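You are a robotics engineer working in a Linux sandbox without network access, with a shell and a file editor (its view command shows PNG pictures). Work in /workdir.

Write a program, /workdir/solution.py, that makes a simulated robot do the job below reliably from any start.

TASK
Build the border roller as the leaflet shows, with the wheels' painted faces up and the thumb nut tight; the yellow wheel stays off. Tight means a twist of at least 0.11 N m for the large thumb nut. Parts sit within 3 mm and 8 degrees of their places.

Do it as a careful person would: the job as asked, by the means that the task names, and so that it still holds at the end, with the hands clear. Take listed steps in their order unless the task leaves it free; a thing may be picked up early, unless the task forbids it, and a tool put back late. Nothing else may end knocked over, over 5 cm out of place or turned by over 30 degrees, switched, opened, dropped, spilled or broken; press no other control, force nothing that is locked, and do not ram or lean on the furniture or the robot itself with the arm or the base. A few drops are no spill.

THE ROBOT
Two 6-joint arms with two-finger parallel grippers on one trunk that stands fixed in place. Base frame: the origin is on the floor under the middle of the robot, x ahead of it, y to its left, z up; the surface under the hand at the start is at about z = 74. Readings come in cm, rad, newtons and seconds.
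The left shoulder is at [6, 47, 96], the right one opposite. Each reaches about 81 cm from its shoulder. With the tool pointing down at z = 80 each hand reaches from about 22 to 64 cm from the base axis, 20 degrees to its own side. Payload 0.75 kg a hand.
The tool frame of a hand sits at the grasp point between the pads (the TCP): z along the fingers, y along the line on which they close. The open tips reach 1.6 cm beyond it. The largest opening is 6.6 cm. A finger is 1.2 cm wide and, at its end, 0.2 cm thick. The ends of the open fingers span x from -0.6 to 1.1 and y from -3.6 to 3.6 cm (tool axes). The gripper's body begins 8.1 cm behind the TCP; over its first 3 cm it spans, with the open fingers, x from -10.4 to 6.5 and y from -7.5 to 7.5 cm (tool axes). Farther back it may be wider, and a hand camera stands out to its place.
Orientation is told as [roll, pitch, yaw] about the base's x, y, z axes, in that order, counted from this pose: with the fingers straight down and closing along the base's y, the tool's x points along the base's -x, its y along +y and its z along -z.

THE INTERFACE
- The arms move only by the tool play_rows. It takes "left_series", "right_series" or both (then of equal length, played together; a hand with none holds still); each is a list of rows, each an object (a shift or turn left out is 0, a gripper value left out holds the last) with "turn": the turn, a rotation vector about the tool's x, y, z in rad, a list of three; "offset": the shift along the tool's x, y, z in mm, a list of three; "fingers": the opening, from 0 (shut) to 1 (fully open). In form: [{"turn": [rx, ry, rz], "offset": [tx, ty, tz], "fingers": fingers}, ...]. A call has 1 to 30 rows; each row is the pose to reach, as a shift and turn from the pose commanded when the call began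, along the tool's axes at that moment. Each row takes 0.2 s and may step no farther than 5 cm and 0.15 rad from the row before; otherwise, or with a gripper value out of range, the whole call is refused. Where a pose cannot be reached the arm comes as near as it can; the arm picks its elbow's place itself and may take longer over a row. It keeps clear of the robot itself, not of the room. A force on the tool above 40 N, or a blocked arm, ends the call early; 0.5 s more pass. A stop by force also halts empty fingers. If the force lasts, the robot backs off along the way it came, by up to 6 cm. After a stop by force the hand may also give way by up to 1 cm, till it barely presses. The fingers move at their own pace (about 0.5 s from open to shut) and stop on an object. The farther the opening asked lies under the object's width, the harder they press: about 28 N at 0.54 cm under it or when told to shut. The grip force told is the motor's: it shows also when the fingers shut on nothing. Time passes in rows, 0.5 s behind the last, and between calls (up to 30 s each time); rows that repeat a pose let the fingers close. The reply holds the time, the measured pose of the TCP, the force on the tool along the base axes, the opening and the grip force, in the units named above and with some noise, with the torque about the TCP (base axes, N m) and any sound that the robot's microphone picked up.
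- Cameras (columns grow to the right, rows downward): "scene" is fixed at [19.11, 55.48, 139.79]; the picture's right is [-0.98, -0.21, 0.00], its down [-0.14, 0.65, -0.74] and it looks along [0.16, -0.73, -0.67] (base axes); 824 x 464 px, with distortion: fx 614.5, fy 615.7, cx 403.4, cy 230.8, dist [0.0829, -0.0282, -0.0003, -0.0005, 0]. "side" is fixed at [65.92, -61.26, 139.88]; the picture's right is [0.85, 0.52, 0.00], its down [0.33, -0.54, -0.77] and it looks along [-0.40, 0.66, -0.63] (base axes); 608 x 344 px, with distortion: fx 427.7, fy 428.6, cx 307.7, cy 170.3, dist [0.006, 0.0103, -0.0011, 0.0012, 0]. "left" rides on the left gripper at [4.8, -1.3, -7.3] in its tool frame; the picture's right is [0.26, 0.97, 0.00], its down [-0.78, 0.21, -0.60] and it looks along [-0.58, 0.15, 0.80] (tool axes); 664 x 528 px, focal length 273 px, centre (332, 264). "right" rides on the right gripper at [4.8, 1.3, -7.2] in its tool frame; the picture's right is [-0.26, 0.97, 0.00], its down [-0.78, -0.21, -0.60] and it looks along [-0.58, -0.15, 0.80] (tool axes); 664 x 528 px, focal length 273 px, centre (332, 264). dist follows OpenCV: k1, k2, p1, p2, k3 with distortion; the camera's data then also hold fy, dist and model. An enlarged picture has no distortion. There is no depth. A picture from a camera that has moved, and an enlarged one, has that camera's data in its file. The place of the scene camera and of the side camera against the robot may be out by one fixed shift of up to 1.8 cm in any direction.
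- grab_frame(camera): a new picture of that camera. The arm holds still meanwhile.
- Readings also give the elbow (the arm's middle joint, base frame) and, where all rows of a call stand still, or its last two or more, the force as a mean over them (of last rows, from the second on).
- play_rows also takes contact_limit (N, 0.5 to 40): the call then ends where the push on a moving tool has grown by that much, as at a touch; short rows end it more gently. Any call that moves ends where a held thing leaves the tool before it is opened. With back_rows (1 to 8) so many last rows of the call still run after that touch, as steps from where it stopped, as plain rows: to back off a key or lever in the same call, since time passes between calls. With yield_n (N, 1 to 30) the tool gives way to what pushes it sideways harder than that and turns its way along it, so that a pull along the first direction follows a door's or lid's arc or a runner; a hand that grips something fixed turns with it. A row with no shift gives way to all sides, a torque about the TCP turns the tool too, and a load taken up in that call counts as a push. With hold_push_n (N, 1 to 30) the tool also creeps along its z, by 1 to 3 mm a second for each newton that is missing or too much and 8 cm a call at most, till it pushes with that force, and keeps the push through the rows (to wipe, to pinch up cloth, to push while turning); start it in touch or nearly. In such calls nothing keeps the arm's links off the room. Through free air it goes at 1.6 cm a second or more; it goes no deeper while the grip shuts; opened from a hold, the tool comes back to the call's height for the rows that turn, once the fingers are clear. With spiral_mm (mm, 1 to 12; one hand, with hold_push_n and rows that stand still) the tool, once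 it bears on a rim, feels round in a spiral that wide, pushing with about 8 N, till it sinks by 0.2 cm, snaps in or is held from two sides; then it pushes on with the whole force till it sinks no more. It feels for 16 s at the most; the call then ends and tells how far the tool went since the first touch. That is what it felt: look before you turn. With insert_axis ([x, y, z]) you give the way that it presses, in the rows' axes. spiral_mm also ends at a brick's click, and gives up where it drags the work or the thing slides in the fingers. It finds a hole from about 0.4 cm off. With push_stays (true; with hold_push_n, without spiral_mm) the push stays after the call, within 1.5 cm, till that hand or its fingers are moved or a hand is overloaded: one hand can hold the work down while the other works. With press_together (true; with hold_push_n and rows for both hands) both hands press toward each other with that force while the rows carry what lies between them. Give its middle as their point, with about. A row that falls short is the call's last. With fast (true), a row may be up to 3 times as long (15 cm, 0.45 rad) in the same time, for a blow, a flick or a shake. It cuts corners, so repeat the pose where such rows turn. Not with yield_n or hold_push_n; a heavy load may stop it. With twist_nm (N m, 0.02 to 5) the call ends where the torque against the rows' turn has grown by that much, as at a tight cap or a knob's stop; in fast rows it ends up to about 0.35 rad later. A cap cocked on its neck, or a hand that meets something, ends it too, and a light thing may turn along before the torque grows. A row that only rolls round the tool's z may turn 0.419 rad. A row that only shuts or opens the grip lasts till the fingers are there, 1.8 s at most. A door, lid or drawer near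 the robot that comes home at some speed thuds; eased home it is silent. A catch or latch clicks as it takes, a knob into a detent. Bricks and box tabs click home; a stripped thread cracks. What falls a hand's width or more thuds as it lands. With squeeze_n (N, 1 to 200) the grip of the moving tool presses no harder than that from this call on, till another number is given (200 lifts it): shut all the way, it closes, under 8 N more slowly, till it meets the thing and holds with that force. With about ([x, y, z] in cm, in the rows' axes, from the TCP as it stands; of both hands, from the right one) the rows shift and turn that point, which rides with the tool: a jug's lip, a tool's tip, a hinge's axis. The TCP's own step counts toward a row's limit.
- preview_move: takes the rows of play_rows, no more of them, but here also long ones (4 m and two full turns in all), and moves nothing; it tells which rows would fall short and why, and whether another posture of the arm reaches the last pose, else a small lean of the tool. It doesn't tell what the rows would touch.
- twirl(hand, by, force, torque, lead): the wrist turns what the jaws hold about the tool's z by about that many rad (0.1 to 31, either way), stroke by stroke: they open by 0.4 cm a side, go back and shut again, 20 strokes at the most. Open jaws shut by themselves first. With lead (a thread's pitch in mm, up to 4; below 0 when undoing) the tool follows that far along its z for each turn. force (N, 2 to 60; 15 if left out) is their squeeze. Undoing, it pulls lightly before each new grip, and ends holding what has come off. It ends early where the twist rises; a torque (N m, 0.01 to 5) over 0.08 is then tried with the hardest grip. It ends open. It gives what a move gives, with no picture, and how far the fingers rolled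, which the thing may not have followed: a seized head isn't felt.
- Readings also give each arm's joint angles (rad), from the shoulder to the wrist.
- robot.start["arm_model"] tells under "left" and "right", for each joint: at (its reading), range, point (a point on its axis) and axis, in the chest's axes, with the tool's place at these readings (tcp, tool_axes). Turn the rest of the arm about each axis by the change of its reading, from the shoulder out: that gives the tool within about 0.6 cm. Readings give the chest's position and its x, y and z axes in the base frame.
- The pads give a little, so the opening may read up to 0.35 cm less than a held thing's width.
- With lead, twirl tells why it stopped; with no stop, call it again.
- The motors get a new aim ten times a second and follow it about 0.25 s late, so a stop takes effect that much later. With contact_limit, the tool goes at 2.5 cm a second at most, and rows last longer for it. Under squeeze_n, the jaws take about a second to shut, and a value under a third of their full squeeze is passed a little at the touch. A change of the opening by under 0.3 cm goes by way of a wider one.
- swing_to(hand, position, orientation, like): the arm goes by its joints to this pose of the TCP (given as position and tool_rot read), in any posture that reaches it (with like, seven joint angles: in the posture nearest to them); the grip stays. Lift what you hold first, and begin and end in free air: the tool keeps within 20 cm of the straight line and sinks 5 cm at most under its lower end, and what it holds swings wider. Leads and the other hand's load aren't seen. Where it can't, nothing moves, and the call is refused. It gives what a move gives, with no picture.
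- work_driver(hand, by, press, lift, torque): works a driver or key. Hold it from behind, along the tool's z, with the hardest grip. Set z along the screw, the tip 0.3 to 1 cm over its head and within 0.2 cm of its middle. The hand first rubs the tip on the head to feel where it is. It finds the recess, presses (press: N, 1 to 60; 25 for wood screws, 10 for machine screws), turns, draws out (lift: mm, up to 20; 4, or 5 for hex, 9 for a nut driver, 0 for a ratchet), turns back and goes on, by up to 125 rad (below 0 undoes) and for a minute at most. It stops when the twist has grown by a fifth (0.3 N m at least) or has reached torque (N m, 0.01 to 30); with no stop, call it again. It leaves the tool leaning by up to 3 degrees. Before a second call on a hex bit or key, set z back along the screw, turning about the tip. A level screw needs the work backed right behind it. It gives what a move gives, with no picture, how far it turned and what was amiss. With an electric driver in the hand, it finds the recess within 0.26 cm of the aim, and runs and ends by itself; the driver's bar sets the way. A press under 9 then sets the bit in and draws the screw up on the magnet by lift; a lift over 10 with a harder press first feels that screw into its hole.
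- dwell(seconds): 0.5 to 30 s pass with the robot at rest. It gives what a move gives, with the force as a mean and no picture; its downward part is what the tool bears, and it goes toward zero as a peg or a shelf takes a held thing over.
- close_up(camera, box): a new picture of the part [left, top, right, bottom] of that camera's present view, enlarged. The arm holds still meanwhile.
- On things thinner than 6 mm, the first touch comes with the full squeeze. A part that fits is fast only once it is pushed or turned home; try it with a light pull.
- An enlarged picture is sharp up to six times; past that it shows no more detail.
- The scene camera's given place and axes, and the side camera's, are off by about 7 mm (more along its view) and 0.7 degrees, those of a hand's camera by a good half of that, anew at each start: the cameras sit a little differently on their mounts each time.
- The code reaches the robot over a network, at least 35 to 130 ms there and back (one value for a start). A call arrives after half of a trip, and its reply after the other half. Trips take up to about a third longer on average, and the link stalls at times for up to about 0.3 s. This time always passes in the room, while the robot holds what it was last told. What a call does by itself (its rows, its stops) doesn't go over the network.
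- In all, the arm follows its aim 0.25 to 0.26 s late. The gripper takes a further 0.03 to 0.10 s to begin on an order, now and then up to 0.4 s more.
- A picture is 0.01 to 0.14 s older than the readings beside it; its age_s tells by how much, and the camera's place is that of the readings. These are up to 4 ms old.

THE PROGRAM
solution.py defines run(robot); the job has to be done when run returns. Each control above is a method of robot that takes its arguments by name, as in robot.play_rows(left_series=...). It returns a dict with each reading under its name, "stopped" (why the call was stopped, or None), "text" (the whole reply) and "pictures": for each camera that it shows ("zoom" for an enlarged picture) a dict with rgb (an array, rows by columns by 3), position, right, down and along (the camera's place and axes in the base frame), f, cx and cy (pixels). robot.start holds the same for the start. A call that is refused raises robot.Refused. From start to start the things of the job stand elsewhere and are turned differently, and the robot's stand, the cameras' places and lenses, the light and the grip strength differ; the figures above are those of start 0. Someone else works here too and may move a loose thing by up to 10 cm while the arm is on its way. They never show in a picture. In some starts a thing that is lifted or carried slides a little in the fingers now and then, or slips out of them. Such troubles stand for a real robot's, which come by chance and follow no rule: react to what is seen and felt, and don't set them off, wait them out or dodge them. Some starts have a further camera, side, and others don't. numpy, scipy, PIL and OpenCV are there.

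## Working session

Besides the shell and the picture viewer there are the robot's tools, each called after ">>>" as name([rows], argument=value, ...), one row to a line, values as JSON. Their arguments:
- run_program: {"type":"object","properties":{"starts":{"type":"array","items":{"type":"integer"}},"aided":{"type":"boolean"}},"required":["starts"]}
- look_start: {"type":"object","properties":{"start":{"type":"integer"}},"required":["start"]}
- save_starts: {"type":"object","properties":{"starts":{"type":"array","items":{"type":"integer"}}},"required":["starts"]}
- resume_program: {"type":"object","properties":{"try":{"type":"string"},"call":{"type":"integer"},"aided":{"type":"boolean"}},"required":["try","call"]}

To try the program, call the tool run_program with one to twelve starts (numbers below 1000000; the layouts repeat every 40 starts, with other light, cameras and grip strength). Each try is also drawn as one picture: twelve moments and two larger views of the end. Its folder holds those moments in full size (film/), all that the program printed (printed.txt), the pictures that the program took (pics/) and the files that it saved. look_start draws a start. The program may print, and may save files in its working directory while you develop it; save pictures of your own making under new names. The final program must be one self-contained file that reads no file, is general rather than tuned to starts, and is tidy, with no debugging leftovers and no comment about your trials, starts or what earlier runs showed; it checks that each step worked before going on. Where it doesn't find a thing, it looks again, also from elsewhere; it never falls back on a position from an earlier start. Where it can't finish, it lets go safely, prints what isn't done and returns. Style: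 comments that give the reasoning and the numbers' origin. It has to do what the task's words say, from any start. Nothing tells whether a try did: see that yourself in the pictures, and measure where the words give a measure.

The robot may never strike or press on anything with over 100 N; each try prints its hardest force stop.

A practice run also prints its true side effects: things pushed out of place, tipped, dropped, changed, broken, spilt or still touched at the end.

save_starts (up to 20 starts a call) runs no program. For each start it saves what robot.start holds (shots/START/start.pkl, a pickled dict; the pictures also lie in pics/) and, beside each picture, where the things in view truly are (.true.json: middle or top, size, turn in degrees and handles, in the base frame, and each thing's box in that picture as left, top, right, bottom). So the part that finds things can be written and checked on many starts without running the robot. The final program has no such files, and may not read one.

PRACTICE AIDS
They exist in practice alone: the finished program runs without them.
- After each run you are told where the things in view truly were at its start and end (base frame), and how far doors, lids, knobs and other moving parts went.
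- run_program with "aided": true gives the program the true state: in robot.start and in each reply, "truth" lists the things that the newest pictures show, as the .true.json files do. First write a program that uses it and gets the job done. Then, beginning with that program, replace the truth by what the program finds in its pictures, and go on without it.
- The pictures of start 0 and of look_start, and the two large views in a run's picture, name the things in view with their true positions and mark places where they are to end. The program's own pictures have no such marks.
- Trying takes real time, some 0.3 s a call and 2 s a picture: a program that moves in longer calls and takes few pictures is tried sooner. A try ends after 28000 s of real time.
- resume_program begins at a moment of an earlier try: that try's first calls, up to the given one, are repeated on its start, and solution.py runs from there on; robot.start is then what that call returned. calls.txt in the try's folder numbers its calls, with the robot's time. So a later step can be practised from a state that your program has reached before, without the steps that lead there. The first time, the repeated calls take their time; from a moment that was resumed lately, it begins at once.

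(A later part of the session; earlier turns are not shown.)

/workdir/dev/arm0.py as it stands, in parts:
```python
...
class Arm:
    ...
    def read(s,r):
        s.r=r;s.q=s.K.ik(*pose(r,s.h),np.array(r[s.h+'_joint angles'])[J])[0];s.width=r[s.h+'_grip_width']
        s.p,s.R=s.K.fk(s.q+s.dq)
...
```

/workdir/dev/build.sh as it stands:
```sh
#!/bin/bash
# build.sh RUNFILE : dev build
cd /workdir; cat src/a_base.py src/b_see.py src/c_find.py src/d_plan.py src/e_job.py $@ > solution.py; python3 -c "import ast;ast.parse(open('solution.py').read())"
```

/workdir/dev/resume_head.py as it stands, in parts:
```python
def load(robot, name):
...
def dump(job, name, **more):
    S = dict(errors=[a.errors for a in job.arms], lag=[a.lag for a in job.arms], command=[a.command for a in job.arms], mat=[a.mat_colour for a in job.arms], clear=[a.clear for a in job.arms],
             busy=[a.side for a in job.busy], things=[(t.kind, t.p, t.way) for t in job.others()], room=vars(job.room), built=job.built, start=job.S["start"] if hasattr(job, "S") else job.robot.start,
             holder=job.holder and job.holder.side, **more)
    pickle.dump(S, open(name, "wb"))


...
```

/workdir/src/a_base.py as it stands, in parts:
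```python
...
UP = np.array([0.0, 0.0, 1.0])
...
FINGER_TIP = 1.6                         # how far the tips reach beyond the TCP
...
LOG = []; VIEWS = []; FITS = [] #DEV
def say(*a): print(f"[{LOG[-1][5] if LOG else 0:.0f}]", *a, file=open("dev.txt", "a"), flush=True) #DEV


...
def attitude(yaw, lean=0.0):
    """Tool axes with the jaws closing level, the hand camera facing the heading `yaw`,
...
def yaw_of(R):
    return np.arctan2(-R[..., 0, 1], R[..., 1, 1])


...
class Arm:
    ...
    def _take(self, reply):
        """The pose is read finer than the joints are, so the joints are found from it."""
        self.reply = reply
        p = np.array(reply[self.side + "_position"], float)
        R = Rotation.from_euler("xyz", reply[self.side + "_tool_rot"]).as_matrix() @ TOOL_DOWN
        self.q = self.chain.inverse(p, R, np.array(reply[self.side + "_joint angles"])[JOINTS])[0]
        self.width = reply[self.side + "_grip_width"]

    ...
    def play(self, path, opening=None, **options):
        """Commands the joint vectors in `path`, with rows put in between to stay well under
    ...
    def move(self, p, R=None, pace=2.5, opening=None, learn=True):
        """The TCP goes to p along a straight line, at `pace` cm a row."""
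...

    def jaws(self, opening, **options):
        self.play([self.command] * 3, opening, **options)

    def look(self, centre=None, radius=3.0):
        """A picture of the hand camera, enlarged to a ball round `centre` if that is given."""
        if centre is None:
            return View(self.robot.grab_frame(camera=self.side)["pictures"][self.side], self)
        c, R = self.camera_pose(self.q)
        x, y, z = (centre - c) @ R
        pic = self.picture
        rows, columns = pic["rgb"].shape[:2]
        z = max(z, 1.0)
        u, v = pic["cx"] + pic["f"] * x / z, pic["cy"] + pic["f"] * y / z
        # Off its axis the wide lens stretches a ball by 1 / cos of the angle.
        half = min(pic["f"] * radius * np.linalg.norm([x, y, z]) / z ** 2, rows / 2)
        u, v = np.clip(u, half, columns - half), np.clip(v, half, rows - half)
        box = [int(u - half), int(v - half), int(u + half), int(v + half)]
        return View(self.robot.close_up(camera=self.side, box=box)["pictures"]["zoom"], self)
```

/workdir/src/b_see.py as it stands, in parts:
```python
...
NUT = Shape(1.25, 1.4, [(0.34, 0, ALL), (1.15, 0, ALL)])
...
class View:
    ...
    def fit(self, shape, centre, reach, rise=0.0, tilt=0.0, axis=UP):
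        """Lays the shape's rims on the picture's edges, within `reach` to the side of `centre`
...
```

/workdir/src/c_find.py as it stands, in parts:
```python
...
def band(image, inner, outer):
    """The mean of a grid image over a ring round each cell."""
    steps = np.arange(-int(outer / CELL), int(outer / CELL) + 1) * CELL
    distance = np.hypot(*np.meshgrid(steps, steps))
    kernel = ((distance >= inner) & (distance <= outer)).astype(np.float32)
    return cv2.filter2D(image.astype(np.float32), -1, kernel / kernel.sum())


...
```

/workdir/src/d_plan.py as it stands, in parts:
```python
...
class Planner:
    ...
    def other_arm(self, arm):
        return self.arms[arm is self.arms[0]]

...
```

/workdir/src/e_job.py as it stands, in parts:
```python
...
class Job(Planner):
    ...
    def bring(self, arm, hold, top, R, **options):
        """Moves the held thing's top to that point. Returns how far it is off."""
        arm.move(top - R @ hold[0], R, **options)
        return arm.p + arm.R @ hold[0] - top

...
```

View /workdir/dev/m.png

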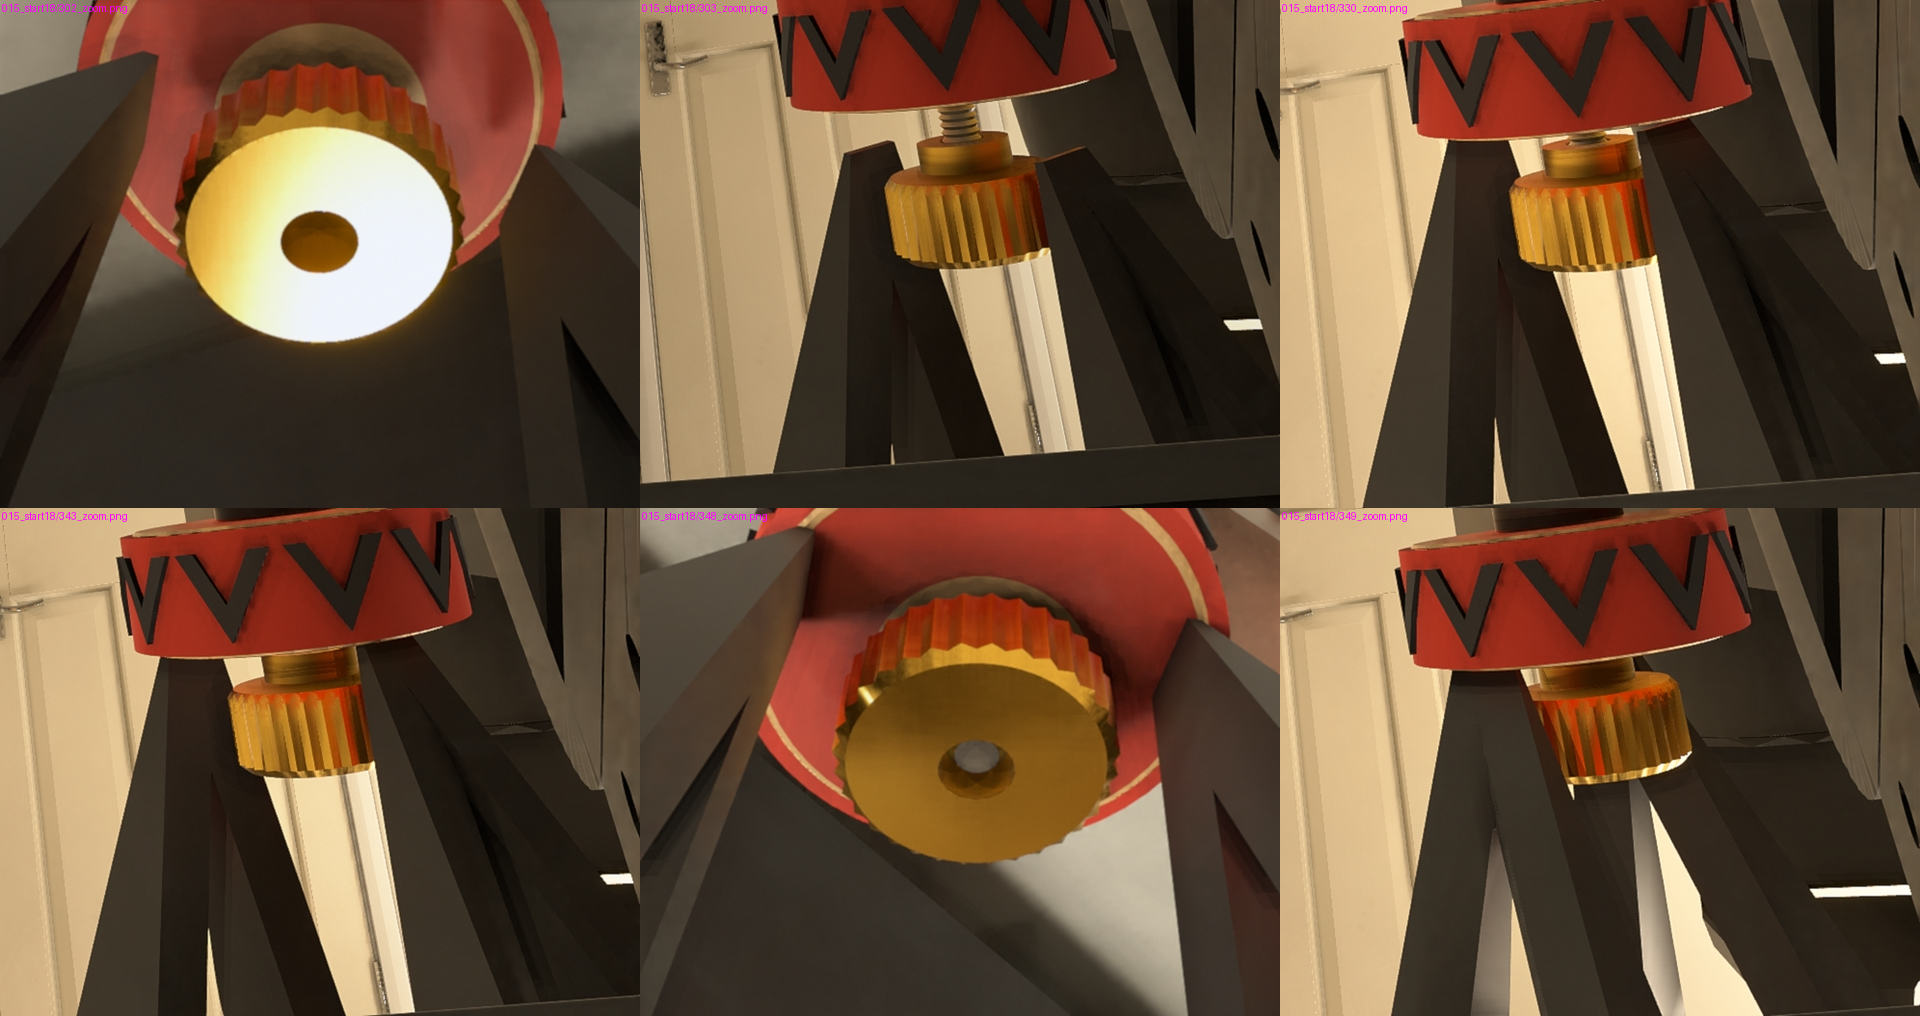

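```bash
cd /workdir; python3 - <<'E'
a=open('src/a_base.py').read()
a=a.replace('''    def jaws(self, opening, **options):
        self.play([self.command] * 3, opening, **options)
''','''    def jaws(self, opening, **options):
        self.play([self.command] * 3, opening, **options)

    def relax(self, opening, **options):
        """Commands the middle of each joint's friction band. The arm stays where it is,
        but no longer tends to creep on in the direction it came."""
        self.play([self.q + self.lag.mean(0)] * 3, opening, **options)

    def roll_to(self, angle, pace, **options):
        """Turns the last joint alone, to that angle clockwise from its middle as seen along
        the fingers. Returns whether it got there without being stopped."""
        turn = angle + self.sign * self.command[5]
        count = int(abs(turn) / pace) + 1
        rows = [{"turn": [0.0, 0.0, float(turn * step / count)]} for step in [*range(1, count + 1), count]]
        q0 = self.q #DEV
        self._take(self.robot.play_rows(**{self.side + "_series": rows}, **options))
        r = self.reply; say(f"   roll t={r['clock']} q7 {-self.sign * q0[5]:.3f}->{-self.sign * self.q[5]:.3f} of {angle:.3f} M", r[self.side + "_moment"], "F", r[self.side + "_ft_force"], "w", self.width, r[self.side + "_grasp_force"], (r["stopped"] or "")[:70], [l for l in r["text"].split("\\n") if "sound" in l or "heard" in l]) #DEV
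        if self.reply["stopped"]:
            self.command = self.q
            return False
        self.command = np.r_[self.command[:5], -self.sign * angle]
        return True
''')
open('src/a_base.py','w').write(a)
E
cat > dev/run3.py <<'E'


def run(robot):
    job = load(robot, "/workdir/runs/013_start18/state.pkl"); S = job.S
    arm = job.arms[S["side"] == "right"]; hold, R = S["hold"], S["R"]
    try:
        entry = job.handle.p + NUT.height * UP
        for depth in (0.0, 0.3, 0.6):
            miss = job.bring(arm, hold, entry - depth * UP, R, pace=0.5, learn=False)
            say(depth, 10 * miss, arm.reply[arm.side + "_ft_force"])
        top = entry - 0.5 * UP
        for k in range(11):
            free = arm.roll_to(2.6, 0.3, twist_nm=0.1)
            arm.relax(3.6)
            arm.roll_to(-2.6, 0.4)
            top, _, match = arm.look(top, 2.2).fit(NUT, top, 0.4, 0.5)
            p = top + (FINGER_TIP - 0.9) * UP
            say(k, "nut", 10 * (top - entry), round(match, 2), "hand", 10 * (arm.p - p))
            if np.linalg.norm(arm.p - p) > 0.15:
                arm.move(p, attitude(yaw_of(arm.R))); say("   moved", 10 * (arm.p - p))
            arm.relax(0, squeeze_n=12 if free else 200)
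            if not free: break
        dump(job, "state.pkl", top=top, side=arm.side)
        job.other_arm(arm).look(top, 3)
        a = -arm.sign * arm.q[5]
        for k in range(1, 30):
            arm.roll_to(a + 0.04 * k, 0.1)
            if abs(arm.reply[arm.side + "_moment"][2]) > 1.2: break
        job.other_arm(arm).look(top, 3)
    except (Setback, Trouble) as e:
        print("FAILED", e)
    finally:
        pickle.dump((LOG, VIEWS, FITS), open("log.pkl", "wb"))
E
dev/build.sh dev/resume_head.py dev/run3.py
```

```text
(no output)
```

>>> resume_program(try="013_start18", call=255)

```text
start 18: the program ran to its end; ended at 462 s after 81 calls; force stops 0; side effects: roller handle is still touched; roller nut is still touched; picture: runs/016_start18/film.png
truly, at the start (base frame, cm): roller handle middle [28.1, -5.2, 79.1], turned -165.0 degrees; black spacer middle [19.9, -19.0, 74.4], turned 49.0 degrees; blue wave wheel middle [45.9, -2.6, 74.8], turned 7.0 degrees; black spacer middle [29.0, -20.7, 74.4], turned 43.0 degrees; green tree wheel middle [35.1, 7.0, 74.8], turned -101.0 degrees; black spacer middle [29.2, -26.5, 74.4], turned 48.0 degrees; red hill wheel middle [46.9, 13.6, 74.8], turned -53.0 degrees; large thumb nut middle [35.5, 13.6, 74.7], turned -74.0 degrees; yellow road wheel middle [45.7, -12.0, 74.8], turned -129.0 degrees; red globe segment middle [30.6, -35.3, 79.9], turned -90.0 degrees; green globe segment middle [38.8, -35.3, 79.9], turned -90.0 degrees; blue globe segment middle [22.4, -35.3, 79.9], turned -90.0 degrees; purple globe segment middle [47.0, -35.3, 79.9], turned -90.0 degrees; drying board middle [34.7, -35.0, 74.9], turned -90.0 degrees; model hut middle [38.8, 42.8, 75.3], turned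 180.0 degrees; leaflet middle [66.6, -6.6, 87.3], turned -100.0 degrees
truly, at the end (base frame, cm): roller handle middle [26.9, -7.2, 79.2], turned -78.0 degrees; black spacer middle [25.1, 0.7, 81.0], turned -87.0 degrees; blue wave wheel middle [25.1, 0.6, 77.4], turned 77.0 degrees; black spacer middle [25.1, 0.6, 76.2], turned 90.0 degrees; green tree wheel middle [25.1, 0.7, 79.8], turned -89.0 degrees; black spacer middle [25.1, 0.6, 78.6], turned 1.0 degrees; red hill wheel middle [25.1, 0.7, 82.2], turned 64.0 degrees; large thumb nut middle [25.1, 0.7, 83.8], turned -77.0 degrees; yellow road wheel middle [45.7, -12.0, 74.8], turned -129.0 degrees; drying board middle [34.7, -35.0, 74.9], turned -90.0 degrees; red globe segment middle [30.6, -35.3, 79.9], turned -90.0 degrees; blue globe segment middle [22.4, -35.3, 79.9], turned -90.0 degrees; green globe segment middle [38.8, -35.3, 79.9], turned -90.0 degrees; purple globe segment middle [47.0, -35.3, 79.9], turned -90.0 degrees; globe pillar middle [38.2, -45.5, 84.0], turned 180.0 degrees; south cap middle [24.7, -48.0, 79.3], turned -90.0 degrees
```

```bash
cd /workdir; cut -c1-170 runs/016_start18/dev.txt
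```

```text
[333] 0.0 [-0.5  -1.32  1.44] [0.6, -1.6, 4.8]
[334] 0.3 [ 0.81 -0.42  2.01] [-0.1, -2.7, 4.2]
[336] 0.6 [-0.16 -0.63  2.42] [2.0, -3.4, 3.9]
[336]    roll t=338.3 q7 -0.380->2.591 of 2.600 M [-0.1, -0.06, 0.04] F [-2.4, 9.7, 9.3] w 2.23 27.2  []
[340]    roll t=342.8 q7 2.593->-2.595 of -2.600 M [-0.25, -0.03, -0.01] F [-0.8, 0.6, -2.0] w 3.62 0.1  []
[340] 0 nut [ 0.48  0.63 -5.33] 0.88 hand [-1.63 -0.12 -1.73]
[344]    moved [-0.1   0.62  0.48]
[345]    roll t=350.9 q7 -2.583->2.591 of 2.600 M [-0.02, -0.02, 0.08] F [-1.8, 3.6, 0.7] w 2.46 10.3  []
[352]    roll t=355.4 q7 2.589->-2.596 of -2.600 M [0.14, -0.02, -0.05] F [1.9, -4.0, -0.5] w 3.63 0.0  []
[352] 1 nut [ 0.74  2.06 -6.33] 0.88 hand [-0.72 -1.02  2.31]
[357]    moved [ 0.61 -0.61  0.47]
[358]    roll t=364.6 q7 -2.593->2.596 of 2.600 M [0.29, 0.15, 0.05] F [0.9, -1.3, -0.6] w 2.28 10.8  []
[366]    roll t=369.1 q7 2.596->-2.597 of -2.600 M [0.22, 0.11, -0.03] F [2.9, -7.0, 0.4] w 3.65 0.0  []
[366] 2 nut [ 0.32  2.16 -6.92] 0.89 hand [ 0.87 -1.61  2.37]
[370]    moved [ 0.55 -0.61 -1.19]
[372]    roll t=376.0 q7 -2.599->2.588 of 2.600 M [0.27, 0.16, 0.09] F [2.1, -3.6, -0.4] w 2.42 10.2  []
[377]    roll t=380.5 q7 2.587->-2.599 of -2.600 M [-0.26, -0.06, -0.02] F [-2.9, 9.6, -2.2] w 3.62 0.0  []
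[377] 3 nut [ 0.09  2.86 -7.87] 0.89 hand [-0.85 -0.92  1.13]
[382]    moved [-0.32 -0.21 -0.82]
[383]    roll t=389.0 q7 -2.593->2.593 of 2.600 M [-0.05, -0.16, 0.02] F [2.0, -2.7, 0.2] w 2.28 10.1  []
[390]    roll t=393.5 q7 2.591->-2.596 of -2.600 M [0.25, 0.17, -0.04] F [3.8, -7.2, 0.6] w 3.57 0.0  []
[390] 4 nut [ 1.01  2.42 -8.57] 0.85 hand [-1.18  0.82  0.24]
[395]    roll t=401.8 q7 -2.597->2.588 of 2.600 M [0.16, 0.14, 0.03] F [2.0, -5.0, -0.6] w 2.43 10.1  []
[403]    roll t=406.3 q7 2.586->-2.591 of -2.600 M [-0.23, -0.15, -0.03] F [-2.8, 8.4, -3.3] w 3.63 0.1  []
[403] 5 nut [ 0.18  2.87 -9.43] 0.87 hand [-1.8  -0.04  2.63]
[408]    moved [ 0.11 -0.63  0.33]
[409]    roll t=415.1 q7 -2.584->2.590 of 2.600 M [0.3, 0.1, 0.01] F [1.1, -0.3, 0.1] w 2.27 10.7  []
[416]    roll t=419.6 q7 2.590->-2.591 of -2.600 M [-0.24, -0.16, 0.0] F [-2.6, 7.2, -2.9] w 3.56 0.0  []
[416] 6 nut [ -0.26   2.78 -10.16] 0.86 hand [-1.23 -0.65  0.65]
[421]    moved [-0.53 -1.34  0.96]
[422]    roll t=427.4 q7 -2.587->2.048 of 2.600 M [0.21, 0.11, -0.17] F [3.0, -5.5, 1.1] w 2.29 10.2 stopped in row 18 (left hand): the torque grew by the amount asked; t
[429]    roll t=431.7 q7 2.032->-2.609 of -2.600 M [-0.08, 0.02, 0.03] F [0.5, 0.3, -4.2] w 3.58 0.1  []
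[429] 7 nut [ -0.01   2.82 -10.84] 0.88 hand [ 0.1  -1.98  5.58]
[433]    moved [ 0.73 -1.57  4.64]
[434]    roll t=435.2 q7 -2.623->-2.618 of -2.583 M [0.07, 0.14, 0.21] F [1.3, -4.5, -0.1] w 2.25 27.1  []
[434]    roll t=436.2 q7 -2.618->-2.586 of -2.543 M [0.21, 0.09, 0.3] F [4.1, -11.7, -0.1] w 2.25 27.0  []
[434]    roll t=437.1 q7 -2.586->-2.550 of -2.503 M [0.1, 0.06, 0.42] F [3.4, -7.3, -0.1] w 2.26 26.9  []
[434]    roll t=438.1 q7 -2.550->-2.506 of -2.463 M [0.12, -0.01, 0.42] F [4.1, -8.4, 1.4] w 2.23 27.4  []
[434]    roll t=439.1 q7 -2.506->-2.467 of -2.423 M [0.23, 0.06, 0.35] F [4.9, -8.8, 0.5] w 2.26 27.4  []
[434]    roll t=440.0 q7 -2.467->-2.421 of -2.383 M [-0.05, -0.07, 0.31] F [4.4, -10.3, 0.6] w 2.32 27.5  []
[434]    roll t=441.0 q7 -2.421->-2.381 of -2.343 M [-0.28, -0.23, 0.35] F [0.5, -0.6, -3.2] w 2.31 27.0  []
[434]    roll t=441.9 q7 -2.381->-2.338 of -2.303 M [0.28, 0.06, 0.28] F [7.1, -16.8, 0.1] w 2.31 27.3  []
[434]    roll t=442.9 q7 -2.338->-2.301 of -2.263 M [-0.33, -0.03, 0.31] F [-1.3, 4.0, -9.6] w 2.31 27.0  []
[434]    roll t=443.9 q7 -2.301->-2.241 of -2.223 M [0.16, 0.05, -0.02] F [5.8, -17.7, -5.8] w 1.82 26.9  []
[434]    roll t=444.8 q7 -2.241->-2.199 of -2.183 M [0.12, 0.13, 0.03] F [4.8, -15.1, -5.9] w 1.79 26.5  []
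[434]    roll t=445.8 q7 -2.199->-2.165 of -2.143 M [0.11, 0.14, 0.08] F [4.5, -14.2, -5.1] w 1.75 27.0  []
[434]    roll t=446.7 q7 -2.165->-2.124 of -2.103 M [-0.1, -0.03, 0.08] F [2.0, -12.3, -6.5] w 1.72 27.5  []
[434]    roll t=447.8 q7 -2.124->-2.087 of -2.063 M [0.24, 0.05, -0.04] F [0.5, -1.5, 1.0] w 0.0 20.9 stopped in row 2 (left hand): the held thing left the tool; the comm
[434]    roll t=448.8 q7 -2.087->-2.030 of -2.023 M [0.05, -0.01, 0.05] F [-0.2, -0.6, 0.3] w 0.0 21.2  []
[434]    roll t=449.7 q7 -2.030->-1.991 of -1.983 M [0.1, 0.02, -0.02] F [0.2, -1.3, 0.6] w 0.0 21.7  []
[434]    roll t=450.7 q7 -1.991->-1.952 of -1.943 M [0.05, 0.0, 0.01] F [-0.5, -0.4, 0.3] w 0.0 20.8  []
[434]    roll t=451.6 q7 -1.952->-1.908 of -1.903 M [0.22, 0.03, -0.02] F [2.9, -7.4, 0.6] w 0.0 21.2  []
[434]    roll t=452.6 q7 -1.908->-1.868 of -1.863 M [0.28, 0.07, 0.0] F [0.8, -1.4, 1.6] w 0.0 22.0  []
[434]    roll t=453.6 q7 -1.868->-1.832 of -1.823 M [0.25, 0.11, 0.0] F [0.7, -3.0, 1.0] w 0.0 21.5  []
[434]    roll t=454.5 q7 -1.832->-1.791 of -1.783 M [0.11, -0.04, -0.01] F [-0.1, -2.8, 1.3] w 0.0 21.0  []
[434]    roll t=455.5 q7 -1.791->-1.751 of -1.743 M [0.3, 0.06, -0.01] F [1.4, -1.8, 0.9] w 0.0 21.9  []
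[434]    roll t=456.4 q7 -1.751->-1.712 of -1.703 M [0.22, 0.05, 0.01] F [-0.1, -0.1, -0.5] w 0.0 21.1  []
[434]    roll t=457.4 q7 -1.712->-1.669 of -1.663 M [-0.24, -0.17, 0.03] F [-1.9, 3.9, -1.2] w 0.0 21.1  []
[434]    roll t=458.4 q7 -1.669->-1.634 of -1.623 M [0.21, -0.02, -0.02] F [3.0, -7.7, 0.6] w 0.0 20.9  []
[434]    roll t=459.3 q7 -1.634->-1.588 of -1.583 M [0.22, -0.04, -0.03] F [2.7, -5.7, 0.1] w 0.0 21.1  []
[434]    roll t=460.3 q7 -1.588->-1.555 of -1.543 M [0.22, 0.03, 0.0] F [2.3, -7.2, 1.7] w 0.0 20.9  []
[434]    roll t=461.2 q7 -1.555->-1.511 of -1.503 M [0.21, 0.01, -0.03] F [1.2, -6.7, 0.9] w 0.0 21.4  []
[434]    roll t=462.2 q7 -1.511->-1.472 of -1.463 M [0.2, 0.07, 0.01] F [3.7, -9.2, 1.1] w 0.0 21.2  []
```

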